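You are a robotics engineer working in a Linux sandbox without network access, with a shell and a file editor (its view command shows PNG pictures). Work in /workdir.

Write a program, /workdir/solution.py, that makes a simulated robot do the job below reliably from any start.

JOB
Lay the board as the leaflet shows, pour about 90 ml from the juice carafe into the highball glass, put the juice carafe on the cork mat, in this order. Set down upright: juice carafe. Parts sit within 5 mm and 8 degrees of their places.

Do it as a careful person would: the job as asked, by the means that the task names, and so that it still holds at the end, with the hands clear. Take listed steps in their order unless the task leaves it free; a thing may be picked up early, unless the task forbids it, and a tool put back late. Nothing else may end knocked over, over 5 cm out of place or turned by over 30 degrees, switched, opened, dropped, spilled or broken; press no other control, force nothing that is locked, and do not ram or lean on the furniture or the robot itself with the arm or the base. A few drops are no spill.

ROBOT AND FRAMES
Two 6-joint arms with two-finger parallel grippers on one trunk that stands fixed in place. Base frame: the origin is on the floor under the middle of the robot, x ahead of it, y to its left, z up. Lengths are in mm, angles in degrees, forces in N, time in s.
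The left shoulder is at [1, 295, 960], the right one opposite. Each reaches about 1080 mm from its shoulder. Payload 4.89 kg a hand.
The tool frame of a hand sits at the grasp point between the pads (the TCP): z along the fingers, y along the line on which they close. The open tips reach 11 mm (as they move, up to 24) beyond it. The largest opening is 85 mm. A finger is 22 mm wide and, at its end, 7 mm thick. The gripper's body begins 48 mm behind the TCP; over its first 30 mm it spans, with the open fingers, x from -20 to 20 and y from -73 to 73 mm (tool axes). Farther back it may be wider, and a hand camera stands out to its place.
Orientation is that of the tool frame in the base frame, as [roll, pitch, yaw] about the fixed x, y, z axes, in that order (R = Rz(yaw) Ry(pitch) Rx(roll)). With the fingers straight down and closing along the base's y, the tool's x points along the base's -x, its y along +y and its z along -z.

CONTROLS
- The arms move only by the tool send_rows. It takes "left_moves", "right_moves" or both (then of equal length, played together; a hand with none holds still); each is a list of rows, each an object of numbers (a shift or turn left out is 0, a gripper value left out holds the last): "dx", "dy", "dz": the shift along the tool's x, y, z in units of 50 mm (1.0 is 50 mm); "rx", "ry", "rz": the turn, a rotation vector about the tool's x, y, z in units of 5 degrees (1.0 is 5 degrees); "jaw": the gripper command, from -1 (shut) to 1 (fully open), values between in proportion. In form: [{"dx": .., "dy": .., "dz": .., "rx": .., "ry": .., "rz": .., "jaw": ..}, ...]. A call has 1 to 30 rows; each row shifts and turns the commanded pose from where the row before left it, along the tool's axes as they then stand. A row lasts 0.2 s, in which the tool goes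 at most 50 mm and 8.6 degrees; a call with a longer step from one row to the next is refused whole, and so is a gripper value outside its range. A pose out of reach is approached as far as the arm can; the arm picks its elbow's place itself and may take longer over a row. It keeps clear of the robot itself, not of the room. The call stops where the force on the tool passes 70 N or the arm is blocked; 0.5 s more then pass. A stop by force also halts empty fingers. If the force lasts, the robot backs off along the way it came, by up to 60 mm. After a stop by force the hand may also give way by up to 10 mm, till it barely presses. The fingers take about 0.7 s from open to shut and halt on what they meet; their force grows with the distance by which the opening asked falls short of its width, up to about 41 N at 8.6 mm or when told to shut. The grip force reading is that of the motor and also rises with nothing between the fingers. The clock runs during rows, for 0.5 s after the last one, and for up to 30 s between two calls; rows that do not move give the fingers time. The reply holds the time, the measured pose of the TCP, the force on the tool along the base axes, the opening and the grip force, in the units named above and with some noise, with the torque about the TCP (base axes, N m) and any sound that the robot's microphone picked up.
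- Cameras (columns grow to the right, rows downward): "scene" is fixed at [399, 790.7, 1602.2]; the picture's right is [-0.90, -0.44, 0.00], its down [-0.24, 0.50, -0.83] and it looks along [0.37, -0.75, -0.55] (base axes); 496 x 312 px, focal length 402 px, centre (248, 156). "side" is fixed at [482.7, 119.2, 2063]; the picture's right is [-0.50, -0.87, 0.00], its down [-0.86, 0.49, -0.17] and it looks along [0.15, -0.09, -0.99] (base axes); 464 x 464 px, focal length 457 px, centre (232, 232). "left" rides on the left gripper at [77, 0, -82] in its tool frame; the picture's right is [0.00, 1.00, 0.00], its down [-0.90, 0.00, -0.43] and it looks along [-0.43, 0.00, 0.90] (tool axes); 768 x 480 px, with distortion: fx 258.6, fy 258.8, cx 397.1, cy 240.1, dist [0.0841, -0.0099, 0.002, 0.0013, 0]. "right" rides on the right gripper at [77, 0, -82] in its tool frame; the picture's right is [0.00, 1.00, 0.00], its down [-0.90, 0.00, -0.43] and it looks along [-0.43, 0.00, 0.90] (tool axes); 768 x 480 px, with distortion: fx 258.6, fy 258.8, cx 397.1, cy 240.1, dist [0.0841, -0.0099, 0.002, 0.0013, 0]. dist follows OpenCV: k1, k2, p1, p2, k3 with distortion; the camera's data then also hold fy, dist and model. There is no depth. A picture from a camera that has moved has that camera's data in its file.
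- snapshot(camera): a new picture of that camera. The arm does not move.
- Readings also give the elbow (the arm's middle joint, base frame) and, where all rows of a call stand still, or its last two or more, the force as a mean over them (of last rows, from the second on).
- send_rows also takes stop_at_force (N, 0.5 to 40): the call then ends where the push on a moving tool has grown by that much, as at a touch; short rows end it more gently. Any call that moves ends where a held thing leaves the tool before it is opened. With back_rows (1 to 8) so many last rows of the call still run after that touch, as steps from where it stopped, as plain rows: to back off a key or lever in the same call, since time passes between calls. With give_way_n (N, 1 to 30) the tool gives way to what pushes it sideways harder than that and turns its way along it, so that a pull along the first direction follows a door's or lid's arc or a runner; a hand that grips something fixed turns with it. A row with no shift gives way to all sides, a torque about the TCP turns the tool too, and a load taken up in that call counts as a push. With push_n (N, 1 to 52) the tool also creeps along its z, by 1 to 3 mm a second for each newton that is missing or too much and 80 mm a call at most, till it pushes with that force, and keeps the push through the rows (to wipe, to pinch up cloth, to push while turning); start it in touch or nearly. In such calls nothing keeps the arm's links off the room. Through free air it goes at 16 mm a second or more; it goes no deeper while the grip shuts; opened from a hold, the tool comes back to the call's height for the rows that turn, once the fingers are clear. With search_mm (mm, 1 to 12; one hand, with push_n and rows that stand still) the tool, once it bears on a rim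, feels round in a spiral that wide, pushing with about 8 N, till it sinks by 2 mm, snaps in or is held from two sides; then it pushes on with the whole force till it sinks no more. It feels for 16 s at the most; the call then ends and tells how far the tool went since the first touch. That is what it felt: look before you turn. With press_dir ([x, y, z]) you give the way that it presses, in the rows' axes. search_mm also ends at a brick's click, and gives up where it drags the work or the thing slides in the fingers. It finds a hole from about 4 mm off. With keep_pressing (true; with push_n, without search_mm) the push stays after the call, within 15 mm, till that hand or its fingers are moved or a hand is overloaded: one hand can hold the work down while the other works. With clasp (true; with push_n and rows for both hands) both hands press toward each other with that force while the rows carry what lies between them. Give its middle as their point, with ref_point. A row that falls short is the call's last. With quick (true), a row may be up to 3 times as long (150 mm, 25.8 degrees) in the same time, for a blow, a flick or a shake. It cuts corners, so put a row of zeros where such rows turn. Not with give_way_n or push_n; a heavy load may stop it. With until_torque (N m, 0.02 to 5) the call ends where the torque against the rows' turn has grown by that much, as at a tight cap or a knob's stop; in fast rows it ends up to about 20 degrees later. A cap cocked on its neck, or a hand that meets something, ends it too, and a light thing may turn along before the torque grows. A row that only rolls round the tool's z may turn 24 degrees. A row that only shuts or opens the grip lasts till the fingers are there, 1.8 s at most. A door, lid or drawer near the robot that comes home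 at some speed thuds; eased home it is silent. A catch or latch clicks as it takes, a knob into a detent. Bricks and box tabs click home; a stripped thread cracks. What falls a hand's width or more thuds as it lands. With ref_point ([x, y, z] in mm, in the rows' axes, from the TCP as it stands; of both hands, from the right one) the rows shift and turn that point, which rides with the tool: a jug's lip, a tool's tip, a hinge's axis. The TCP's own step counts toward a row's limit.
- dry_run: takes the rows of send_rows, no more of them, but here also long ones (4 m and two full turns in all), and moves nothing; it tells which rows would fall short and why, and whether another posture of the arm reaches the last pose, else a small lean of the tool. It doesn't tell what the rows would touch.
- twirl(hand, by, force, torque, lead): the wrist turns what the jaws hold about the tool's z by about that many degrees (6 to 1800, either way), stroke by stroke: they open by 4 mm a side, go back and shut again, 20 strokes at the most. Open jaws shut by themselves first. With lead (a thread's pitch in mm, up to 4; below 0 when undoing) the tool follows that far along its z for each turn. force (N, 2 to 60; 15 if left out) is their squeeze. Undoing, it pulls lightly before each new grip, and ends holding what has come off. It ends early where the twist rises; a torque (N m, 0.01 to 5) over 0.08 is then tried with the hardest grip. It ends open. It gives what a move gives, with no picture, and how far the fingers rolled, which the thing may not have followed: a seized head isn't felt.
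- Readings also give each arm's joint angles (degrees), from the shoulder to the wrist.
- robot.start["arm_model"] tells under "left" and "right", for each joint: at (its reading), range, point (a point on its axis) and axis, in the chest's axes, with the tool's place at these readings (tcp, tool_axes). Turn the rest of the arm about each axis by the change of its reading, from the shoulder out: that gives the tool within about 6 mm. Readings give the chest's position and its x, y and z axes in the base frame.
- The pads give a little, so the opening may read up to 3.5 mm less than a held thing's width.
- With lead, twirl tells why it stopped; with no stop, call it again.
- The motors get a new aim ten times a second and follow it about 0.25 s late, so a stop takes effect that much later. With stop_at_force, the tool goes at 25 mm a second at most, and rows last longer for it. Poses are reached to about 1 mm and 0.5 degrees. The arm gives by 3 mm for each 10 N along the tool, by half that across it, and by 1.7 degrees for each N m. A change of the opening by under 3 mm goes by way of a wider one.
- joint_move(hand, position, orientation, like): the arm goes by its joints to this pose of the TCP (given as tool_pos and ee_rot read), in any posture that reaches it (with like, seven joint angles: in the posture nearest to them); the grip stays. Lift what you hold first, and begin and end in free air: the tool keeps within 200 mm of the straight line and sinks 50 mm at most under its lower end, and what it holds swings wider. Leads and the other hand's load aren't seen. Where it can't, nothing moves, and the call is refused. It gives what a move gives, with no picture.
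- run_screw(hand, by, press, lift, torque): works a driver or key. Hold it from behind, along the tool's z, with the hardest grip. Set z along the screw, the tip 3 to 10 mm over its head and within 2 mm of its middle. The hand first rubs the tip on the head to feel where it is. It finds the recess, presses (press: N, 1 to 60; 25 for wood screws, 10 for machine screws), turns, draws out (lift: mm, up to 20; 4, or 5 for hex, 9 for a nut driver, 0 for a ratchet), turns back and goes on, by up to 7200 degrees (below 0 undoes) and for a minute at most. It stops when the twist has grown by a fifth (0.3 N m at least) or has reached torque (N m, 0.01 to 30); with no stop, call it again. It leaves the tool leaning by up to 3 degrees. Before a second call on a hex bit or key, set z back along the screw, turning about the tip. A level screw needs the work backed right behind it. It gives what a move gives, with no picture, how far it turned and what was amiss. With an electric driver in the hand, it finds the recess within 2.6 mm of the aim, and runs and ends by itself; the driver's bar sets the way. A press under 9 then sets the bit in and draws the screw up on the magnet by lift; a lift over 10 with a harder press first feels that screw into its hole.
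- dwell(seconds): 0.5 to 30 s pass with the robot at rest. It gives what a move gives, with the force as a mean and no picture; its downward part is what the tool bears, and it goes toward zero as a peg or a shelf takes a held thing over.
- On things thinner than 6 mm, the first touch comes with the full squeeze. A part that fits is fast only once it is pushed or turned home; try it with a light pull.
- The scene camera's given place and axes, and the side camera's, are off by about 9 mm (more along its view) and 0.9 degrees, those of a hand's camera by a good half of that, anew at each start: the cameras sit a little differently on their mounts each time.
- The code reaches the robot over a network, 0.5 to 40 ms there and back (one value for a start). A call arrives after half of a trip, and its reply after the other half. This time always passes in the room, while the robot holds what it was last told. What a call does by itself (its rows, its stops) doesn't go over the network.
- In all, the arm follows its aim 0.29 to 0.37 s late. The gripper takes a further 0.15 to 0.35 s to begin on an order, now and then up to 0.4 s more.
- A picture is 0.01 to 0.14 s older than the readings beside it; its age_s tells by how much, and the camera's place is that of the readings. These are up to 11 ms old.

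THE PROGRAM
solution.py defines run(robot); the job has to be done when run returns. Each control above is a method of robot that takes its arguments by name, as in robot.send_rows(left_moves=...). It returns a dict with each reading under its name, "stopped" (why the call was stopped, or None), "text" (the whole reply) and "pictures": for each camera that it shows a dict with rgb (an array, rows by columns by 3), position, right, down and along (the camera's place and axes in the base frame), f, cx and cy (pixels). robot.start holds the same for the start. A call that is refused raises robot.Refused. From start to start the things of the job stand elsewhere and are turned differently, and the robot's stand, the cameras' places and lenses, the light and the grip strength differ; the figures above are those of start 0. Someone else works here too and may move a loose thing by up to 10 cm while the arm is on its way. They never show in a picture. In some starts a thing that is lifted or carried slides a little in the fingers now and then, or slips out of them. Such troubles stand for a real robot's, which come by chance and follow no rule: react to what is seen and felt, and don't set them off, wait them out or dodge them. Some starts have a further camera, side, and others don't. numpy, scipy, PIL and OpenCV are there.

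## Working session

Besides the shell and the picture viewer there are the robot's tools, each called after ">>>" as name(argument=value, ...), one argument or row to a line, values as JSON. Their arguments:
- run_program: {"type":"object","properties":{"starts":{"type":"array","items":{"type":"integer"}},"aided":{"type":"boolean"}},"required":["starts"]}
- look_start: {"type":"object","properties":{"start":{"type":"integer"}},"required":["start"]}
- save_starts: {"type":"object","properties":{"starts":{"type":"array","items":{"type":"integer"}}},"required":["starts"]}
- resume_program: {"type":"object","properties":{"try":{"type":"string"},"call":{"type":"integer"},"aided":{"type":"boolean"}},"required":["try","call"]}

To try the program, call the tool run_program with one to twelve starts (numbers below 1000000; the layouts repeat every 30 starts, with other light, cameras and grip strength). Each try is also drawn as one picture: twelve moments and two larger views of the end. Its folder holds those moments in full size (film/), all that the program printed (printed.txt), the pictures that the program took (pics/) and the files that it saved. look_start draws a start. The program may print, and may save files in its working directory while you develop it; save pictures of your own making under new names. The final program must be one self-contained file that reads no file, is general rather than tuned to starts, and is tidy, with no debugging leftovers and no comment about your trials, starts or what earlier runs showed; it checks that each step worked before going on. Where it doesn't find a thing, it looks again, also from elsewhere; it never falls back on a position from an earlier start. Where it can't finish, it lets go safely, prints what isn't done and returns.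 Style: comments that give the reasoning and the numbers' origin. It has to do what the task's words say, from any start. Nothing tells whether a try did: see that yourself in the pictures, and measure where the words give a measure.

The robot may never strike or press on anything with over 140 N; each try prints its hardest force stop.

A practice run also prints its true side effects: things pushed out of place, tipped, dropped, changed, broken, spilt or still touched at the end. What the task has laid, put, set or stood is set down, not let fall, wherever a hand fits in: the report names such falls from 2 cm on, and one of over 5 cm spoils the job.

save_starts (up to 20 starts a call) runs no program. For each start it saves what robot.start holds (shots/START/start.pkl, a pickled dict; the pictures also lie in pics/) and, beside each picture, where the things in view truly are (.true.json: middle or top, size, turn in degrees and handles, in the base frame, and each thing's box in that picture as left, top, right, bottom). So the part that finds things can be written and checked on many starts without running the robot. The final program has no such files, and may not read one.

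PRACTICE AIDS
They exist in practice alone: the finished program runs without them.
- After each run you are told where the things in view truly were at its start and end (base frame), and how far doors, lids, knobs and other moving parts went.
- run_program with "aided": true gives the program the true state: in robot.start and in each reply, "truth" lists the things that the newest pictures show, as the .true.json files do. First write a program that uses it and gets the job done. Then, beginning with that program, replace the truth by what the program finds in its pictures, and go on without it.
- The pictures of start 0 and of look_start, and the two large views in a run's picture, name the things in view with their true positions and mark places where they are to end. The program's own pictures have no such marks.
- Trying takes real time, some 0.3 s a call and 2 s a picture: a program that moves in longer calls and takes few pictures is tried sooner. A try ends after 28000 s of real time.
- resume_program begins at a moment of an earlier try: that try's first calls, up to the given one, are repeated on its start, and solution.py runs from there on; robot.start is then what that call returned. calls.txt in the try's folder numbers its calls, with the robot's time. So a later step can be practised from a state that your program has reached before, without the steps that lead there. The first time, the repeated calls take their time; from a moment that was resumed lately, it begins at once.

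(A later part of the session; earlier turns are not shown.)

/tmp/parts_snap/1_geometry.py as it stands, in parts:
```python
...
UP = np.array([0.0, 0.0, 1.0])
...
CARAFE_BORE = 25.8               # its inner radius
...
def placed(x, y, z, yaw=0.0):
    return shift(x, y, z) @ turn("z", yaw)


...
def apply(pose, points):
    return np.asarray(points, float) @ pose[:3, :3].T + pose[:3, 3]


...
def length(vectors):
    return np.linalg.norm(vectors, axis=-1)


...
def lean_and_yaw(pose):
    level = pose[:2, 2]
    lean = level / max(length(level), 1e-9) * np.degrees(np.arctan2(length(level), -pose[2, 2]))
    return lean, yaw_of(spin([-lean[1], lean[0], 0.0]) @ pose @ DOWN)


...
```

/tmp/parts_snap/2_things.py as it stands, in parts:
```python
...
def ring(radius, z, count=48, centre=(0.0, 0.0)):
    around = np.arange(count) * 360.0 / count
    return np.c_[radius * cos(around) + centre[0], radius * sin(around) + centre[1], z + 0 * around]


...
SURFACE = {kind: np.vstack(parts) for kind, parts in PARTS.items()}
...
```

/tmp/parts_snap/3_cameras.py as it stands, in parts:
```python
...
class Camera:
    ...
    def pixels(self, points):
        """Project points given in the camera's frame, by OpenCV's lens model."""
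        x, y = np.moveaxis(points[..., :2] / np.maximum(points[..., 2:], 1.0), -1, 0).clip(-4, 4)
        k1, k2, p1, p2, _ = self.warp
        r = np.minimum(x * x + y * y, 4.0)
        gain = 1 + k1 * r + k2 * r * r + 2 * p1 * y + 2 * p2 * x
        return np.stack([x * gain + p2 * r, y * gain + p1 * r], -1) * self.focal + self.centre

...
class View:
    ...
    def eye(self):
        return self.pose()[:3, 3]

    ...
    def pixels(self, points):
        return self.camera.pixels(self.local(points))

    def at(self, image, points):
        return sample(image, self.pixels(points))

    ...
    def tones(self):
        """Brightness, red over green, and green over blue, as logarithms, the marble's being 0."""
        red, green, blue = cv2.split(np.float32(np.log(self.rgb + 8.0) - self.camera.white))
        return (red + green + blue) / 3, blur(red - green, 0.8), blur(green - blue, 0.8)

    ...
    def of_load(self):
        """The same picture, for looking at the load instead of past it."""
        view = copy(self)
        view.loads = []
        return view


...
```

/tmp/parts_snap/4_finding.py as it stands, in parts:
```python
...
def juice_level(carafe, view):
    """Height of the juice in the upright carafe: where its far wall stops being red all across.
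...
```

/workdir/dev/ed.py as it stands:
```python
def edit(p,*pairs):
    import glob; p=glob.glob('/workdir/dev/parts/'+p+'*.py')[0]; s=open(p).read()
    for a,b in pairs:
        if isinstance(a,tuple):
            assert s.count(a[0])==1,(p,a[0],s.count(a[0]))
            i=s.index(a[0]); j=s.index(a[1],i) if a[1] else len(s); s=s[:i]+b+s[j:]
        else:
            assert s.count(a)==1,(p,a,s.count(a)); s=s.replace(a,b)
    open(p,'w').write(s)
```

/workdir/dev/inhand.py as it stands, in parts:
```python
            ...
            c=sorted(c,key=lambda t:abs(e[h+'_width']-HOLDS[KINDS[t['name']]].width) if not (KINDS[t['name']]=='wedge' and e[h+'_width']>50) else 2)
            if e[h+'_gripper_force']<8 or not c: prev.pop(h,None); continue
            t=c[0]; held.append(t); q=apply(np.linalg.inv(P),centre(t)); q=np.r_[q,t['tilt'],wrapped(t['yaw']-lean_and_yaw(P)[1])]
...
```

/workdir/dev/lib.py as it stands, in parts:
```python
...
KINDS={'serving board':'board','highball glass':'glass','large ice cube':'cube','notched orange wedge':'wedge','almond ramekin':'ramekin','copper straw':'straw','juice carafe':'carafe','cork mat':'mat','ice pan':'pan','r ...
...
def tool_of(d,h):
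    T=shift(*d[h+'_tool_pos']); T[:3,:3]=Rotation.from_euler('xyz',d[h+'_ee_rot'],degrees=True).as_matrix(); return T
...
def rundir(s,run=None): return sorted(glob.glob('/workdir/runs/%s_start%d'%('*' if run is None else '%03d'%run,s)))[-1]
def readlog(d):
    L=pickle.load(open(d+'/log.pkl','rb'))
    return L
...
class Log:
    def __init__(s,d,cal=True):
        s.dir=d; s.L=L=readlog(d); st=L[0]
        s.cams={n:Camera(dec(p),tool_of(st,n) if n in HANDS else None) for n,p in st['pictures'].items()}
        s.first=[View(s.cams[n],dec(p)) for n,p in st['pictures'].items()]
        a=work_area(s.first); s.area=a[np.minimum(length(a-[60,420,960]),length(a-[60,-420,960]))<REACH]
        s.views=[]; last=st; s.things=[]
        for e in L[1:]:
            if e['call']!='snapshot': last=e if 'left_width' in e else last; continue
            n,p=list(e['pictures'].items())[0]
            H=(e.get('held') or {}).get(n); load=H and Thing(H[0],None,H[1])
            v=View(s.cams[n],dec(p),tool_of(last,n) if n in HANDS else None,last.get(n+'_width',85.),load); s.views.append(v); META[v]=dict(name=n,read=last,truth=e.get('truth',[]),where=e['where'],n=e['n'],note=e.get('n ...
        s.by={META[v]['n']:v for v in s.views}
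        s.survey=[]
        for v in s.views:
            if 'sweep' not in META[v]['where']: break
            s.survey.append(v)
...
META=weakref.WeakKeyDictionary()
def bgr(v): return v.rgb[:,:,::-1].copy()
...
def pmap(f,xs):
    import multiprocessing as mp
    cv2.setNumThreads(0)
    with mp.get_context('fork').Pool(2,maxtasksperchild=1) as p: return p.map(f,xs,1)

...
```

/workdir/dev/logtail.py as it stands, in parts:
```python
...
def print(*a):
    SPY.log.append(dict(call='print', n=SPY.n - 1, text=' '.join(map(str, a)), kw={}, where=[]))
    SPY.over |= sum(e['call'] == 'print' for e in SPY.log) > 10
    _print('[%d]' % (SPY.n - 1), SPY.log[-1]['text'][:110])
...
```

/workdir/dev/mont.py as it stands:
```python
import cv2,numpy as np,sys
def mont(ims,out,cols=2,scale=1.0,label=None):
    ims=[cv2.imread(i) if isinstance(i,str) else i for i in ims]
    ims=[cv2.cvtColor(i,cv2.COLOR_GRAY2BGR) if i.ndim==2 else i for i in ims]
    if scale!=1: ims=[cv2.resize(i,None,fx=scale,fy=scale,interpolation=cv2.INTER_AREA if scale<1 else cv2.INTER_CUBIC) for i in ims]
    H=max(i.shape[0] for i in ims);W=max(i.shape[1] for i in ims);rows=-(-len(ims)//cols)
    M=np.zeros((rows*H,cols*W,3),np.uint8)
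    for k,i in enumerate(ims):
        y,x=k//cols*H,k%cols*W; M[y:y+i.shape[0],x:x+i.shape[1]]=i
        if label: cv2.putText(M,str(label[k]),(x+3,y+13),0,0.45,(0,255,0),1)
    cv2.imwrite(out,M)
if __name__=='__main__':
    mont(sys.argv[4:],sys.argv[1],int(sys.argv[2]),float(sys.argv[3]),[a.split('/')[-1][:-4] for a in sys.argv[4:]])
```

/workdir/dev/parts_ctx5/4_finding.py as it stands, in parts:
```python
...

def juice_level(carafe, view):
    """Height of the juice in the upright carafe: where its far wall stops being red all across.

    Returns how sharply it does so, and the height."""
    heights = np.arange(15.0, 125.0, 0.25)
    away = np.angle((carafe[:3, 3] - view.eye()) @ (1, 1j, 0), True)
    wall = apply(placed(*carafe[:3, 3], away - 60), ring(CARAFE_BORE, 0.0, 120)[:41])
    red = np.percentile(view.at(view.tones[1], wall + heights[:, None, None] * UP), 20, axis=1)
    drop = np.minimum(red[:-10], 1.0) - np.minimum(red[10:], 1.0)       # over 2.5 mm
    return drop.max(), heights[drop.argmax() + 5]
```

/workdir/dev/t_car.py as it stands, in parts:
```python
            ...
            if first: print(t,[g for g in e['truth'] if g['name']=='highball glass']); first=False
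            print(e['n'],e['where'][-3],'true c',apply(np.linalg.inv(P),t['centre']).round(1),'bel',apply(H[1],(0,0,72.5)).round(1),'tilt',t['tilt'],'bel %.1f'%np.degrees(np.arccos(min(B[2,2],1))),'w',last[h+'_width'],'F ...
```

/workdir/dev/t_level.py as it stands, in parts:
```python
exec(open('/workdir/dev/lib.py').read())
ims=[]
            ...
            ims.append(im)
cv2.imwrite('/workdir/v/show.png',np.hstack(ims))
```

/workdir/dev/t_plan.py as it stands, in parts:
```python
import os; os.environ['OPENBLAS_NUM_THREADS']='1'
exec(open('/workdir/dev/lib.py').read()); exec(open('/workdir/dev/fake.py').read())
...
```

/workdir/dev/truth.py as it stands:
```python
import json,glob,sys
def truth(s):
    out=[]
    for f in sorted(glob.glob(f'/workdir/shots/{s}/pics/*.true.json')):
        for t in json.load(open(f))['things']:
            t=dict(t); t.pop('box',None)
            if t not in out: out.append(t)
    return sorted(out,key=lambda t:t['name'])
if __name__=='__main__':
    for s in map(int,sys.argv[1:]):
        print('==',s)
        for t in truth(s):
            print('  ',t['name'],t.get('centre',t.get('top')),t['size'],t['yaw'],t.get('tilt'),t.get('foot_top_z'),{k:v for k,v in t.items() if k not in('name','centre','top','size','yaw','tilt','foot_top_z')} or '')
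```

>>> run_program(
  starts=[211,212,219,221,230,237],
)

```text
start 211: the program ran to its end; ended at 604 s after 315 calls; force stops 0; side effects: none; picture: runs/019_start211/film.png
truly, at the start (base frame, mm): serving board middle [713.0, 92.0, 956.0], turned -102.0 degrees; highball glass middle [542.0, -187.0, 1017.0], turned 90.0 degrees; large ice cube middle [982.0, 288.0, 959.0], turned -131.0 degrees; large ice cube middle [561.0, 357.0, 959.0], turned -172.0 degrees; large ice cube middle [737.0, 260.0, 959.0], turned 86.0 degrees; large ice cube middle [571.0, 270.0, 959.0], turned 127.0 degrees; notched orange wedge middle [851.0, 170.0, 983.0], turned -102.0 degrees; almond ramekin middle [589.0, -398.0, 962.0], turned 164.0 degrees; copper straw middle [865.0, -32.0, 965.0], turned -85.0 degrees; juice carafe middle [741.0, -95.0, 1018.0], turned -41.0 degrees; cork mat top [720.0, -260.0, 950.0], turned -90.0 degrees; rocks glass middle [510.0, 110.0, 1002.0], turned -79.0 degrees
truly, at the end (base frame, mm): serving board middle [713.0, 92.0, 956.0], turned -102.0 degrees; highball glass middle [741.0, 137.0, 1032.0], turned 138.0 degrees; large ice cube middle [742.0, 137.0, 1070.0], turned 179.0 degrees; large ice cube middle [742.0, 136.0, 1014.0], turned -180.0 degrees; large ice cube middle [743.0, 143.0, 1042.0], turned 61.0 degrees; large ice cube middle [743.0, 137.0, 986.0], turned 90.0 degrees; notched orange wedge middle [747.0, 165.0, 1103.0], turned 78.0 degrees; almond ramekin middle [718.0, 28.0, 977.0], turned 92.0 degrees; copper straw middle [667.0, 101.0, 964.0], turned -102.0 degrees; juice carafe middle [718.0, -260.0, 1023.0], turned -6.0 degrees; cork mat top [720.0, -260.0, 950.0], turned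 -90.0 degrees
Once more: the glass did not show where it had been.
Once more: the wedge has shifted in the fingers.
Once more: the straw did not show where it had been.
Poured 87 ml.
All steps are done.

start 212: the program ran to its end; ended at 644 s after 315 calls; force stops 0; side effects: none; picture: runs/019_start212/film.png
truly, at the start (base frame, mm): serving board middle [664.0, -40.0, 956.0], turned 91.0 degrees; highball glass middle [532.0, -516.0, 1017.0], turned 52.0 degrees; large ice cube middle [767.0, 64.0, 959.0], turned 153.0 degrees; large ice cube middle [970.0, 142.0, 959.0], turned -63.0 degrees; large ice cube middle [955.0, 260.0, 959.0], turned -68.0 degrees; large ice cube middle [761.0, 208.0, 963.0], turned 114.0 degrees; notched orange wedge middle [841.0, 92.0, 951.0], turned 1.0 degrees; almond ramekin middle [808.0, -46.0, 962.0], turned -128.0 degrees; copper straw middle [803.0, -211.0, 965.0], turned -53.0 degrees; juice carafe middle [634.0, -296.0, 1018.0], turned -176.0 degrees; cork mat top [720.0, -410.0, 950.0], turned -90.0 degrees; rocks glass middle [510.0, -40.0, 1002.0], turned -79.0 degrees
truly, at the end (base frame, mm): serving board middle [664.0, -40.0, 956.0], turned 91.0 degrees; highball glass middle [648.0, -92.0, 1032.0], turned 124.0 degrees; large ice cube middle [649.0, -91.0, 986.0], turned 121.0 degrees; large ice cube middle [654.0, -96.0, 1042.0], turned -117.0 degrees; large ice cube middle [648.0, -90.0, 1070.0], turned -150.0 degrees; large ice cube middle [647.0, -91.0, 1014.0], turned 91.0 degrees; notched orange wedge middle [649.0, -119.0, 1103.0], turned -89.0 degrees; almond ramekin middle [646.0, 20.0, 977.0], turned -142.0 degrees; copper straw middle [710.0, -40.0, 964.0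], turned -90.0 degrees; juice carafe middle [719.0, -409.0, 1023.0], turned 12.0 degrees; cork mat top [720.0, -410.0, 950.0], turned -90.0 degrees
Once more: the left arm stopped on its way: stopped in row 10 (left hand): the held thing left the tool; the commanded pose is now the measured one.
Once more: the left arm stopped on its way: it fell short.
Once more: the wedge did not show where it had been.
Poured 87 ml.
All steps are done.

start 219: the program ran to its end; ended at 601 s after 300 calls; force stops 0; side effects: none; picture: runs/019_start219/film.png
truly, at the start (base frame, mm): serving board middle [723.0, -136.0, 956.0], turned -77.0 degrees; highball glass middle [555.0, -328.0, 1017.0], turned 5.0 degrees; large ice cube middle [820.0, 303.0, 963.0], turned -89.0 degrees; large ice cube middle [656.0, 120.0, 959.0], turned 98.0 degrees; large ice cube middle [813.0, 252.0, 963.0], turned -96.0 degrees; large ice cube middle [643.0, 271.0, 959.0], turned 113.0 degrees; notched orange wedge middle [791.0, 64.0, 983.0], turned -118.0 degrees; almond ramekin middle [568.0, -215.0, 962.0], turned 115.0 degrees; copper straw middle [894.0, -55.0, 965.0], turned -72.0 degrees; juice carafe middle [884.0, -220.0, 1018.0], turned 105.0 degrees; cork mat top [720.0, -360.0, 950.0], turned -90.0 degrees; rocks glass middle [510.0, 10.0, 1002.0], turned -79.0 degrees
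truly, at the end (base frame, mm): serving board middle [723.0, -136.0, 956.0], turned -77.0 degrees; highball glass middle [727.0, -84.0, 1032.0], turned 2.0 degrees; large ice cube middle [727.0, -84.0, 1070.0], turned -62.0 degrees; large ice cube middle [726.0, -85.0, 986.0], turned 103.0 degrees; large ice cube middle [727.0, -84.0, 1042.0], turned -62.0 degrees; large ice cube middle [729.0, -84.0, 1014.0], turned 119.0 degrees; notched orange wedge middle [721.0, -58.0, 1103.0], turned -77.0 degrees; almond ramekin middle [754.0, -193.0, 977.0], turned 98.0 degrees; copper straw middle [678.0, -145.0, 964.0], turned -77.0 degrees; juice carafe middle [721.0, -361.0, 1023.0], turned -139.0 degrees; cork mat top [720.0, -360.0, 950.0], turned -90.0 degrees
Once more: the cube did not show where it had been.
Once more: the glass did not show where it had been.
Poured 87 ml.
All steps are done.

start 221: the program ran to its end; ended at 843 s after 411 calls; force stops 0; side effects: none; picture: runs/019_start221/film.png
truly, at the start (base frame, mm): serving board middle [752.0, 2.0, 956.0], turned -96.0 degrees; highball glass middle [565.0, -230.0, 1017.0], turned -84.0 degrees; large ice cube middle [743.0, 224.0, 959.0], turned -26.0 degrees; large ice cube middle [496.0, 274.0, 959.0], turned 95.0 degrees; large ice cube middle [656.0, 281.0, 959.0], turned 112.0 degrees; large ice cube middle [522.0, -10.0, 959.0], turned 126.0 degrees; notched orange wedge middle [881.0, 208.0, 960.0], turned -47.0 degrees; almond ramekin middle [452.0, -80.0, 962.0], turned -13.0 degrees; copper straw middle [896.0, -2.0, 965.0], turned -76.0 degrees; juice carafe middle [598.0, -23.0, 1018.0], turned -95.0 degrees; cork mat top [720.0, -260.0, 950.0], turned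 -90.0 degrees; rocks glass middle [510.0, 110.0, 1002.0], turned -79.0 degrees
truly, at the end (base frame, mm): serving board middle [752.0, 2.0, 956.0], turned -96.0 degrees; highball glass middle [773.0, 49.0, 1032.0], turned -25.0 degrees; large ice cube middle [772.0, 51.0, 1070.0], turned -51.0 degrees; large ice cube middle [780.0, 48.0, 1014.0], turned 132.0 degrees; large ice cube middle [771.0, 53.0, 1042.0], turned 129.0 degrees; large ice cube middle [773.0, 49.0, 986.0], turned 131.0 degrees; notched orange wedge middle [777.0, 77.0, 1103.0], turned -95.0 degrees; almond ramekin middle [762.0, -61.0, 977.0], turned -49.0 degrees; copper straw middle [708.0, 6.0, 964.0], turned -96.0 degrees; juice carafe middle [720.0, -260.0, 1023.0], turned -160.0 degrees; cork mat top [720.0, -260.0, 950.0], turned -90.0 degrees
Once more: the wedge did not show where it had been.
Poured 9 ml.
Poured 63 ml.
Poured 103 ml.
All steps are done.

start 230: the program ran to its end; ended at 598 s after 296 calls; force stops 0; side effects: none; picture: runs/019_start230/film.png
truly, at the start (base frame, mm): serving board middle [722.0, 35.0, 956.0], turned 15.0 degrees; highball glass middle [487.0, -307.0, 1017.0], turned -52.0 degrees; large ice cube middle [590.0, 218.0, 959.0], turned 4.0 degrees; large ice cube middle [666.0, 185.0, 959.0], turned -63.0 degrees; large ice cube middle [745.0, 177.0, 959.0], turned 145.0 degrees; large ice cube middle [910.0, 304.0, 959.0], turned -117.0 degrees; notched orange wedge middle [827.0, 190.0, 983.0], turned -97.0 degrees; almond ramekin middle [630.0, -122.0, 962.0], turned 150.0 degrees; copper straw middle [889.0, -9.0, 965.0], turned -94.0 degrees; juice carafe middle [533.0, -160.0, 1018.0], turned 114.0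 degrees; cork mat top [720.0, -260.0, 950.0], turned -90.0 degrees; rocks glass middle [510.0, 110.0, 1002.0], turned -79.0 degrees
truly, at the end (base frame, mm): serving board middle [722.0, 35.0, 956.0], turned 15.0 degrees; highball glass middle [670.0, 37.0, 1032.0], turned -113.0 degrees; large ice cube middle [668.0, 39.0, 986.0], turned -31.0 degrees; large ice cube middle [671.0, 36.0, 1014.0], turned -91.0 degrees; large ice cube middle [670.0, 35.0, 1042.0], turned 121.0 degrees; large ice cube middle [667.0, 34.0, 1070.0], turned -165.0 degrees; notched orange wedge middle [643.0, 31.0, 1103.0], turned -166.0 degrees; almond ramekin middle [778.0, 67.0, 977.0], turned 120.0 degrees; copper straw middle [736.0, -10.0, 964.0], turned -165.0 degrees; juice carafe middle [720.0, -262.0, 1023.0], turned 30.0 degrees; cork mat top [720.0, -260.0, 950.0], turned -90.0 degrees
Once more: the board did not show where it had been.
Poured 89 ml.
Once more: the carafe did not show where it had been.
All steps are done.

start 237: the program ran to its end; ended at 612 s after 311 calls; force stops 0; side effects: none; picture: runs/019_start237/film.png
truly, at the start (base frame, mm): serving board middle [715.0, -200.0, 956.0], turned 93.0 degrees; highball glass middle [467.0, -370.0, 1017.0], turned 79.0 degrees; large ice cube middle [786.0, 247.0, 963.0], turned -163.0 degrees; large ice cube middle [657.0, 0.0, 959.0], turned 61.0 degrees; large ice cube middle [792.0, -22.0, 959.0], turned 75.0 degrees; large ice cube middle [906.0, 219.0, 959.0], turned 160.0 degrees; notched orange wedge middle [862.0, 49.0, 951.0], turned 61.0 degrees; almond ramekin middle [579.0, -322.0, 962.0], turned -96.0 degrees; copper straw middle [860.0, -232.0, 965.0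], turned -117.0 degrees; juice carafe middle [747.0, -512.0, 1018.0], turned 17.0 degrees; cork mat top [720.0, -410.0, 950.0], turned -90.0 degrees; rocks glass middle [510.0, -40.0, 1002.0], turned -79.0 degrees
truly, at the end (base frame, mm): serving board middle [715.0, -200.0, 956.0], turned 93.0 degrees; highball glass middle [702.0, -252.0, 1032.0], turned 82.0 degrees; large ice cube middle [708.0, -252.0, 1042.0], turned -138.0 degrees; large ice cube middle [696.0, -251.0, 986.0], turned 16.0 degrees; large ice cube middle [704.0, -252.0, 1014.0], turned 33.0 degrees; large ice cube middle [704.0, -255.0, 1070.0], turned 139.0 degrees; notched orange wedge middle [704.0, -279.0, 1103.0], turned 92.0 degrees; almond ramekin middle [696.0, -140.0, 977.0], turned -108.0 degrees; copper straw middle [761.0, -198.0, 964.0], turned 92.0 degrees; juice carafe middle [720.0, -409.0, 1023.0], turned 42.0 degrees; cork mat top [720.0, -410.0, 950.0], turned -90.0 degrees
Once more: the fingers shut to 54 mm, which is not the wedge.
Poured 86 ml.
All steps are done.
```

```bash
cd /workdir && cat /tmp/plan1.txt; ls runs/019_start221/pics | tail -42 | grep png | tr '\n' ' '; sed -n '268,345p' runs/019_start221/calls.txt | cut -c1-110 | head -12; cat runs/019_start221/pics/$(ls runs/019_start221/pics | grep json | tail -1) | tr -d ' \n' | cut -c1-600
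```

```text
1039: cup:L0.2>(816,142) straw:FAIL(888,-116 by rest 0) t31
1057: straw:FAIL(910,-59 by rest 0) t14
1058: wedge*:FAIL(827,231 by pan 10) t62
1116: wedge*:FAIL(866,158 by cup 0) t26
1124: wedge*:FAIL(853,278 by cup 18) t22
1139: wedge*:FAIL(832,137 by cup 14) t25 
of 120 failed 6
357_right.png 361_right.png 366_right.png 369_right.png 375_right.png 379_right.png 388_right.png 392_right.png 396_right.png 407_right.png 411_right.png 414_right.png 418_right.png 422_right.png 433_right.png 436_right.png 440_right.png 444_right.png 448_left.png 451_left.png 454_left.png 268 578.6 s snapshot
269 581.3 s send_rows
270 584.2 s send_rows
271 585.0 s send_rows
272 585.0 s snapshot
273 586.1 s send_rows
274 588.4 s send_rows
275 589.2 s send_rows
276 589.2 s snapshot
277 594.5 s send_rows
278 598.4 s send_rows
279 599.2 s send_rows
{"position":[597.7,-50.6,1331.0],"right":[-0.4985,0.8668,-0.0014],"down":[0.5489,0.317,0.7735],"along":[0.6709,0.3848,-0.6339],"f":258.6,"cx":397.1,"cy":240.1,"fy":258.8,"dist":[0.0841,-0.0099,0.002,0.0013,0],"model":"radial","age_s":0.015}
```

```bash
cd /workdir && cat > dev/pics.py <<'E'
import sys,glob,json,cv2,numpy as np
# pics.py START FROM TO [scale] : pictures of an unaided try, by call number
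d=sorted(glob.glob('/workdir/runs/*_start'+sys.argv[1]))[-1]; F=[f for f in sorted(glob.glob(d+'/pics/*.png')) if '/000_' not in f]
C=[int(l.split()[0]) for l in open(d+'/calls.txt') if 'snapshot' in l]; assert len(C)==len(F),(len(C),len(F))
ims=[]; crop=len(sys.argv)>4
for n,f in zip(C,F):
    if int(sys.argv[2])<=n<=int(sys.argv[3]):
        im=cv2.imread(f); im=im[40:400,270:530].copy() if crop else cv2.resize(im,None,fx=.45,fy=.45,interpolation=cv2.INTER_AREA); cv2.putText(im,str(n),(4,18),0,.6,(0,255,0),2); ims.append(im)
k=6 if crop else 4
while len(ims)%k: ims.append(0*ims[0])
cv2.imwrite('/workdir/v/show.png',np.vstack([np.hstack(ims[i:i+k]) for i in range(0,len(ims),k)]))
E
python3 dev/pics.py 221 250 392 crop
```

```text
(no output)
```

View /workdir/v/show.png

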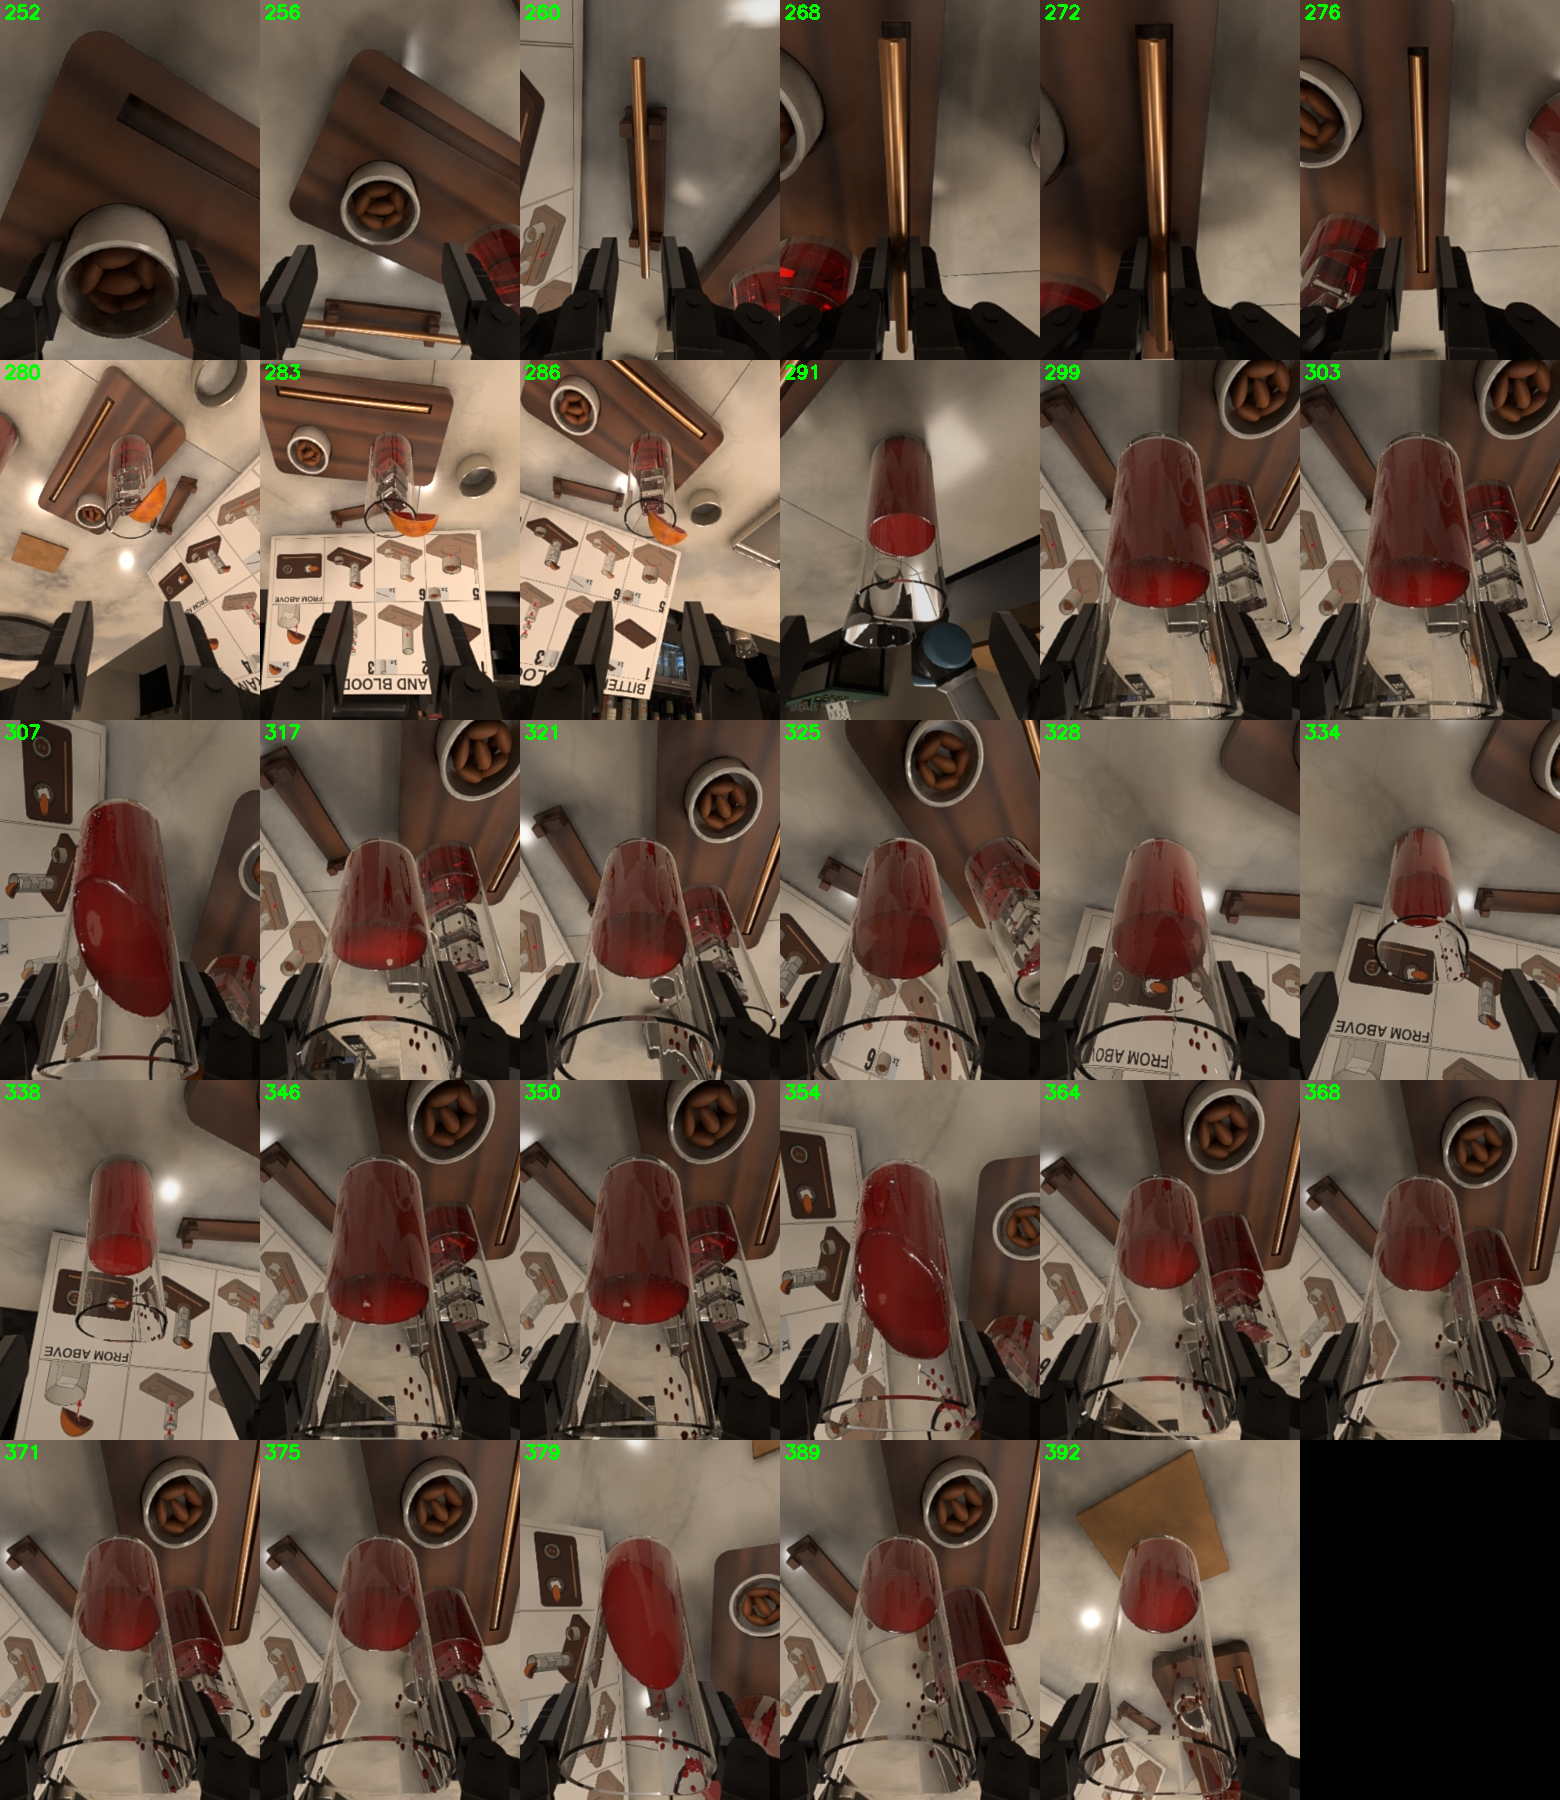

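```bash
cd /workdir && cat > dev/t_swing.py <<'E'
exec(open('/workdir/dev/lib.py').read())
R=[]
for d in sorted(glob.glob('runs/%s_start*'%sys.argv[1])):
    try: L=readlog(d)
    except Exception: continue
    rows=[]; last=None; other_sl=0; ref={}
    for e in L[1:]:
        if e['call']=='snapshot':
            for h,H in (e.get('held') or {}).items():
                if not H: ref.pop(h,0); continue
                P=tool_of(last,h); T=[t for t in e['truth'] if KINDS.get(t['name'])==H[0]]
                if not T: continue
                t=min(T,key=lambda t:length(t['centre']-P[:3,3])); c=apply(np.linalg.inv(P),t['centre'])
                if H[0]=='carafe' and 'pour' in e['where']: rows.append((c,np.linalg.inv(H[1]),last[h+'_gripper_force'],last[h+'_width'],t['tilt'],last[h+'_ft_force'][2]))
                elif H[0] in('cube','glass','ramekin'): other_sl+=length(c-apply(H[1],UP*t['size'][2]/2))>4
        elif 'left_width' in e: last=e
    if rows:
        l,a=lean_and_yaw(rows[0][1])
        R.append((rows[0][2],'%s g%.0f w%.1f l%.0f az%.0f F%.1f mv%s tilt%s o%d %s'%(d[5:].replace('_start',':'),rows[0][2],rows[0][3],length(l),abs(a),rows[0][5],[round(length(r[0]-rows[0][0])) for r in rows[2:5]],[r[4] for r in rows[2:4]],other_sl,[e['text'][7:9] for e in L if e['call']=='print' and 'Poured' in e['text']])))
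for _,r in sorted(R): print(r.replace(', ',',').replace("'",''))
E
python3 dev/t_swing.py '01[5-8]'
```

```text
016:78 g20 w56.9 l30 az0 F-4.7 mv[1,1] tilt[52,0] o19 [95]
016:75 g22 w56.7 l30 az40 F-3.4 mv[1,7,7] tilt[51,11] o19 [53,67,70]
018:115 g23 w55.5 l30 az20 F-3.3 mv[1,1] tilt[51,1] o0 [88]
018:127 g23 w57.0 l30 az0 F-4.5 mv[3,4,4] tilt[47,0] o0 [91]
016:68 g25 w56.1 l30 az20 F-4.6 mv[1,0] tilt[52,0] o1 [99]
017:89 g27 w57.6 l30 az0 F-3.7 mv[1,1] tilt[52,0] o0 [93]
016:83 g29 w57.2 l30 az0 F-4.1 mv[0,1] tilt[52,0] o0 [93]
017:90 g29 w57.4 l30 az0 F-3.5 mv[0,0] tilt[52,0] o0 [93]
016:74 g30 w56.1 l30 az20 F-2.5 mv[1,1] tilt[52,1] o1 [99]
015:63 g30 w57.1 l30 az20 F-4.4 mv[1,1,1] tilt[49,70] o1 [29,19,19,18,48,81,10]
018:133 g31 w57.3 l45 az56 F-3.7 mv[1,1] tilt[52,0] o2 [88]
016:77 g31 w55.9 l30 az20 F-4.1 mv[0,1] tilt[52,0] o0 [96]
018:123 g32 w56.3 l30 az20 F-3.6 mv[1,1,0] tilt[52,0] o0 [89]
017:92 g32 w57.2 l30 az0 F-2.8 mv[2,4,3] tilt[51,5] o0 [85]
017:111 g33 w55.5 l30 az20 F-3.2 mv[1,1] tilt[52,0] o0 [93]
018:120 g33 w57.6 l30 az0 F-4.2 mv[1,1] tilt[52,0] o0 [90]
016:82 g34 w57.3 l30 az0 F-2.4 mv[1,1] tilt[52,0] o19 [96]
017:87 g35 w57.1 l30 az0 F-3.8 mv[1,1] tilt[52,0] o0 [92]
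018:126 g35 w55.7 l30 az40 F-2.4 mv[1,1] tilt[52,0] o0 [91]
017:101 g36 w56.6 l30 az40 F-2.7 mv[1,0] tilt[52,0] o0 [94]
016:79 g36 w55.7 l30 az40 F-3.4 mv[1,0] tilt[51,0] o0 [98]
015:61 g37 w57.1 l45 az56 F-3.8 mv[1,1,1] tilt[51,80] o0 []
018:143 g38 w57.1 l30 az0 F-3.7 mv[1,1] tilt[52,0] o0 [90]
018:116 g39 w57.3 l30 az0 F-4.1 mv[1,1] tilt[52,0] o0 [89]
017:95 g42 w56.0 l45 az40 F-3.6 mv[1,1] tilt[52,0] o1 [85]
018:136 g42 w57.5 l0 az0 F-3.9 mv[1,1,1] tilt[52,0] o0 [94]
018:114 g43 w56.0 l30 az40 F-4.0 mv[0,0] tilt[52,0] o7 [90]
018:139 g43 w56.2 l30 az40 F-3.3 mv[1,1] tilt[52,0] o0 [89]
017:88 g43 w56.5 l30 az20 F-3.8 mv[0,1] tilt[52,0] o0 [94]
018:124 g44 w56.7 l30 az20 F-3.0 mv[0,0] tilt[52,1] o1 [92]
```

```bash
cd /workdir && cat > dev/t_gauge.py <<'E'
import os; os.environ['OPENBLAS_NUM_THREADS']='1'
exec(open('/workdir/dev/lib.py').read())
def one(d):
    G=Log(d); out=[]; V=G.views; idx=[i for i,v in enumerate(V) if 'gauge' in META[v]['where']]
    if not idx: return ''
    def tp(v):
        t=[t for t in META[v]['truth'] if t['name']=='juice carafe']
        return placed(*np.array(t[0]['centre'])-72.6*UP) if t else None
    def held(v): return [H for H in META[v]['held'].values() if H and H[0]=='carafe']
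    for i in idx:
        v=V[i]; B=META[v]['tool']@held(V[i+1])[0][1]; T=tp(v)
        out.append('%.1f/%.1f'%(juice_level(B,v.of_load())[1],juice_level(T,v.of_load())[1]))
    S=[v for v in G.survey if tp(v) is not None and v.at(v.free,apply(tp(v),SURFACE['carafe'])).mean()>.95]
    S=sorted(S,key=lambda v:length(v.eye()-tp(v)[:3,3]))[:5]
    k=max(i for i in range(idx[0]) if not held(V[i])); e=min([i for i in range(idx[-1],len(V)) if not held(V[i])],default=None)
    f=lambda v:'%.1f(%.1f)'%juice_level(tp(v),v)[::-1]
    return '%s %s pick %s end %s surv %s'%(d[-3:],' '.join(out),f(V[k]),f(V[e]) if e else '',[round(juice_level(tp(v),v)[1]) for v in S])
print('\n'.join(r for r in pmap(one,sorted(glob.glob('runs/%s_start*'%sys.argv[1]))) if r).replace(', ',','))
E
python3 dev/t_gauge.py '01[78]'
```

```text
101 91.0/92.0 46.0/48.8 pick 88.2(0.4) end 47.0(0.3) surv [67,92]
111 90.8/91.2 46.2/46.8 pick 88.0(0.3) end 46.5(0.2) surv [87,89,93,92,91]
t87 90.5/90.8 46.5/48.2 pick 89.8(0.3) end 47.5(0.4) surv [76,86,82,89]
t88 90.2/91.8 45.5/47.5 pick 90.5(0.5) end 48.0(0.3) surv [86,90,91,92]
t89 90.8/91.8 46.5/46.8 pick 91.0(0.5) end 47.8(0.4) surv [90,90,87,89,89]
t90 91.0/92.0 46.5/47.2 pick 90.0(0.5) end 40.2(0.3) surv [92,81,88,88,56]
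t92 91.2/91.2 48.2/53.2 50.5/51.8 pick 91.0(0.4) end 50.5(0.3) surv [75,91,89,85,89]
t95 87.0/88.2 46.2/46.2 pick 90.8(0.5) end 46.0(0.5) surv [87,90,88]
114 91.2/90.8 48.2/48.2 pick 90.0(0.5) end 46.8(0.3) surv [82,90,86]
115 89.8/92.2 47.8/50.2 pick 89.5(0.5) end 49.5(0.4) surv [90,86,90,88,87]
116 90.8/92.0 48.2/49.8 pick 90.0(0.5) end 49.8(0.4) surv [89,89,91,86]
120 91.2/92.2 48.0/48.8 pick 89.0(0.5) end 39.5(0.2) surv [91,82,88,89,56]
123 92.0/92.0 50.2/49.8 50.0/50.2 49.2/50.2 pick 89.8(0.5) end 48.8(0.4) surv [86,90,86]
124 90.5/91.5 46.5/48.0 pick 90.5(0.5) end 47.0(0.3) surv [90,90,89,92]
126 90.8/91.0 47.0/48.5 pick 88.2(0.4) end 48.2(0.3) surv [69,87]
127 90.8/91.0 47.0/47.8 47.0/48.0 47.0/48.0 pick 89.8(0.5) end 47.0(0.3) surv [92,86,90,91,90]
133 92.2/92.5 50.0/50.2 pick 91.5(0.6) end 50.0(0.7) surv [90,90,90,91]
136 79.5/80.2 34.8/34.8 35.0/34.5 33.2/33.2 33.8/34.5 pick 90.8(0.5) end 39.5(0.1) surv [90,84]
139 91.2/91.2 48.8/50.0 pick 90.2(0.4) end 48.2(0.3) surv [90,85,90,57,90]
143 91.5/91.2 48.5/48.5 pick 89.8(0.4) end 47.2(0.3) surv [86,89,88,89,90]
```

```bash
cd /workdir && cat > /tmp/g.py <<'E'
exec(open('/workdir/dev/lib.py').read())
ims=[]
for s in (136,95,120):
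    G=Log(rundir(s)); V=G.views; idx=[i for i,v in enumerate(V) if 'gauge' in META[v]['where']]
    held=lambda v:[H for H in META[v]['held'].values() if H and H[0]=='carafe']
    e=min(i for i in range(idx[-1],len(V)) if not held(V[i]))
    for i in ((idx[0],idx[1],e) if s==136 else (idx[0],) if s==95 else (idx[0],e)):
        v=V[i]; t=[t for t in META[v]['truth'] if t['name']=='juice carafe'][0]; T=placed(*np.array(t['centre'])-72.6*UP)
        im=bgr(v); im=cv2.resize(im,None,fx=1.5,fy=1.5)
        for z,col in ((91 if i==idx[0] else 48,(0,255,0)),(juice_level(T,v.of_load())[1],(255,255,0))):
            for q in v.pixels(apply(T,ring(25.8,z,36))): cv2.circle(im,tuple((q*1.5).round().astype(int).tolist()),1,col,-1)
        ims.append(im[150:620,470:720])
cv2.imwrite('/workdir/v/show.png',np.hstack(ims))
E
python3 /tmp/g.py; sed -n '/^class View/,/^def /p' dev/parts/3_* | head -75
```

```text
class View:
    """One picture, with the maps that are drawn from it."""

    def __init__(self, camera, picture, tool=None, opening=WIDE_OPEN, load=None):
        self.camera, self.rgb = camera, picture["rgb"]
        # A hand camera's stated place strays by some 2 mm from the tool's measured pose.
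        self.stated = stated_pose(picture) if tool is None else tool @ camera.on_tool
        self.opening, self.loads = opening, [Thing(load.kind, tool @ load.in_hand)] if load else []

    def pose(self):
        return self.stated @ self.camera.mount()

    def eye(self):
        return self.pose()[:3, 3]

    def local(self, points):
        return apply(np.linalg.inv(self.pose()), points)

    def pixels(self, points):
        return self.camera.pixels(self.local(points))

    def at(self, image, points):
        return sample(image, self.pixels(points))

    def grain(self, points):
        """Millimetres of a level surface to the pixel."""
        away = self.eye() - points
        return length(away) ** 2 / np.maximum(away[..., 2], 1.0) / self.camera.focal[0]

    @cached_property
    def free(self):
        return self.camera.past_fingers(self.opening)

    @cached_property
    def tones(self):
        """Brightness, red over green, and green over blue, as logarithms, the marble's being 0."""
        red, green, blue = cv2.split(np.float32(np.log(self.rgb + 8.0) - self.camera.white))
        return (red + green + blue) / 3, blur(red - green, 0.8), blur(green - blue, 0.8)

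    @cached_property
    def marble(self):
        bright, red, _ = self.tones
        return np.float32((bright > -0.55) & (np.abs(red) < 0.13)) * self.free

    @cached_property
    def edges(self):
        return edge_field(np.dstack(self.tones))

    @cached_property
    def colours(self):
        tones = np.dstack(self.tones)
        maps = {name: cv2.inRange(tones, *zip(*ranges)) for name, ranges in COLOURS.items()}
        maps["fruit"] = 255 * np.uint8(tones[..., 1] + tones[..., 2] > 0.58)     # peel, pith or pulp
        # Ice shows only by thin dark lines, where its edges mirror the dark room.
        bright = blur(self.tones[0], 0.6)
        ground = cv2.morphologyEx(bright, cv2.MORPH_CLOSE, disc(3))
        darker = np.clip((ground - bright - 0.035) / 0.12, 0, 1)
        maps["streaks"] = np.uint8(255 * darker * (ground > -0.9))
        # In dim light the copper is as dark as wood, but for a bright line along it.
        shine = bright - cv2.morphologyEx(bright, cv2.MORPH_OPEN, disc(6))
        maps["copper"][(shine > 0.3) & (tones[..., 1] > 0.12) & (tones[..., 2] > 0.14)] = 255
        return maps

    def shows(self, points, things, beyond=0.0):
        """Which of the points neither the gripper, its load nor one of the things hides."""
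        shown = self.at(self.free, points) > 0.99
        for thing in (*self.loads, *things):
            shown[shown] = ~thing.hides(points[shown], self.eye(), beyond)
        return shown

    def forget(self):
        """Drop the maps, after the camera has been calibrated."""
        self.__dict__ = {key: vars(self)[key] for key in ("camera", "rgb", "stated", "opening", "loads")}

    def of_load(self):
```

View /workdir/v/show.png

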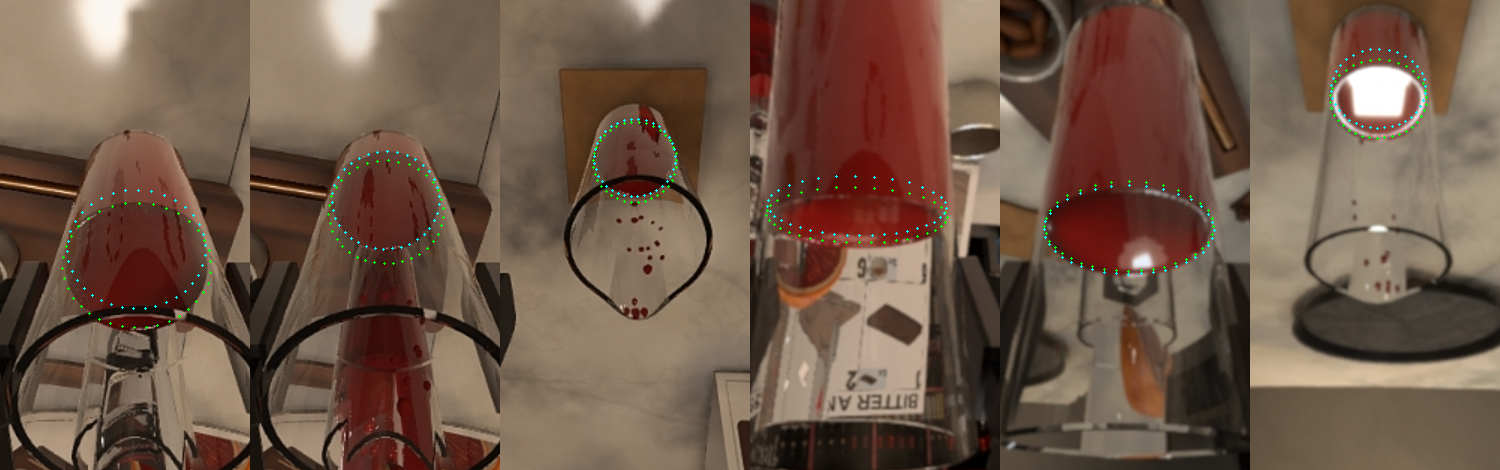

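```bash
cd /workdir && python3 - <<'E'
import sys; sys.path.insert(0,'dev')
from ed import edit
edit('4',(('def juice_level(carafe, view):',None),'''def juice_level(carafe, view):
    """Height of the juice in the upright carafe: where its far wall stops being red all across.

    Returns None if it does not do so sharply."""
    heights = np.arange(15.0, 125.0, 0.25)
    away = np.angle((carafe[:3, 3] - view.eye()) @ (1, 1j, 0), True)
    wall = apply(placed(*carafe[:3, 3], away - 60), ring(CARAFE_BORE, 0.0, 120)[:41])
    crimson = view.tones[1] - view.tones[2]         # wood, cork and peel are as yellow as they are red
    red = np.percentile(view.at(crimson, wall + heights[:, None, None] * UP), 20, axis=1)
    # A reflection on the surface is passed over, since there is red again beyond it.
    red = np.maximum.accumulate(np.clip(red, 0, 0.6)[::-1])[::-1]
    level = np.argmax(red < red[0] / 2)
    return heights[level] if level > 8 and red[level - 8] - red[level:][:9].min() > 0.12 else None
'''))
s=open('dev/t_gauge.py').read()
s=s.replace("def one(d):","_j=juice_level\ndef juice_level(*a): return 0,_j(*a) or 0\ndef one(d):").replace("'%.1f(%.1f)'%juice_level(tp(v),v)[::-1]","'%.1f'%juice_level(tp(v),v)[1]")
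open('dev/t_gauge.py','w').write(s)
E
python3 dev/t_gauge.py '01[678]' | cut -c1-150
```

```text
multiprocessing.pool.RemoteTraceback: 
"""
Traceback (most recent call last):
  File "/workdir/dev/t_gauge.py", line 13, in one
    v=V[i]; B=META[v]['tool']@held(V[i+1])[0][1]; T=tp(v)
                                   ~^^^^^
IndexError: list index out of range
"""

The above exception was the direct cause of the following exception:

Traceback (most recent call last):
  File "/workdir/dev/t_gauge.py", line 20, in <module>
    print('\n'.join(r for r in pmap(one,sorted(glob.glob('runs/%s_start*'%sys.argv[1]))) if r).replace(', ',','))
                               ~~~~^^^^^^^^^^^^^^^^^^^^^^^^^^^^^^^^^^^^^^^^^^^^^^^^^^^^^
  File "<string>", line 68, in pmap
IndexError: list index out of range
```

```bash
cd /workdir && sed -i "s/for i,v in enumerate(V) if 'gauge'/for i,v in enumerate(V[:-1]) if 'gauge'/" dev/t_gauge.py; python3 dev/t_gauge.py '01[678]' 2>&1 | cut -c1-130 | tail -32
```

```text
t68 91.0/91.5 44.2/44.5 pick 90.5 end 43.5 surv [0,89,90,0,91]
t74 92.0/92.0 45.2/46.5 pick 90.2 end 45.8 surv [90,90,84,92]
t75 91.8/92.0 66.0/75.5 68.2/75.5 58.8/67.8 58.2/67.8 pick 91.0 end  surv [91,91,90]
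t77 91.2/91.5 45.2/44.2 pick 90.8 end 44.0 surv [93,90,90]
t78 91.5/92.2 46.8/47.2 pick 91.0 end 46.0 surv [90,84]
t79 90.2/92.5 43.8/47.0 pick 91.5 end 45.5 surv [90,92,90,86,91]
t82 91.2/91.8 46.0/46.0 pick 90.0 end 46.0 surv [88,91,91,88]
t83 91.5/91.8 48.2/49.0 pick 91.2 end 48.0 surv [93,91,90,91,91]
101 91.2/92.2 46.2/48.8 pick 89.5 end 47.2 surv [66,92]
111 91.2/91.8 46.0/46.8 pick 90.5 end 47.0 surv [92,91,0,0,91]
t87 91.2/91.5 48.2/49.5 pick 90.0 end 48.0 surv [82,90,86,89]
t88 90.8/92.2 46.5/48.2 pick 91.5 end 48.0 surv [92,90,91,92]
t89 91.2/92.0 47.5/48.2 pick 91.2 end 48.5 surv [90,92,91,90,91]
t90 91.2/92.0 47.5/48.5 pick 90.5 end 40.8 surv [89,90,90,90,56]
t92 91.0/91.0 48.8/53.5 52.2/53.2 pick 91.0 end 51.5 surv [90,89,92,88,88]
t95 91.2/92.5 45.8/46.0 pick 91.0 end 46.5 surv [92,91,89]
114 91.8/91.2 48.2/48.0 pick 90.2 end 46.8 surv [88,89,86]
115 90.0/92.5 48.0/50.8 pick 90.5 end 50.0 surv [92,0,93,91,86]
116 91.0/92.5 49.2/50.2 pick 91.0 end 50.0 surv [90,91,92,88]
120 91.0/92.2 49.2/50.0 pick 89.8 end 42.0 surv [90,89,90,90,90]
123 92.0/92.0 50.8/50.2 51.5/51.5 50.0/50.5 pick 90.2 end 49.2 surv [90,90,89]
124 91.2/91.8 47.5/48.8 pick 91.0 end 47.2 surv [92,90,90,92]
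126 91.2/91.8 47.8/49.2 pick 90.5 end 49.0 surv [0,91]
127 91.2/91.5 48.8/48.8 48.5/48.5 48.5/48.5 pick 90.2 end 47.8 surv [92,91,89,90,90]
133 92.0/92.5 50.5/50.8 pick 92.2 end 51.2 surv [93,90,90,91]
136 0.0/80.5 34.2/34.2 34.2/34.8 34.5/0.0 0.0/0.0 pick 92.0 end 0.0 surv [92,87]
139 91.5/92.0 49.2/50.0 pick 91.2 end 48.8 surv [90,91,91,0,91]
143 91.2/91.0 50.2/49.5 pick 90.8 end 49.2 surv [92,90,90,90,91]
```

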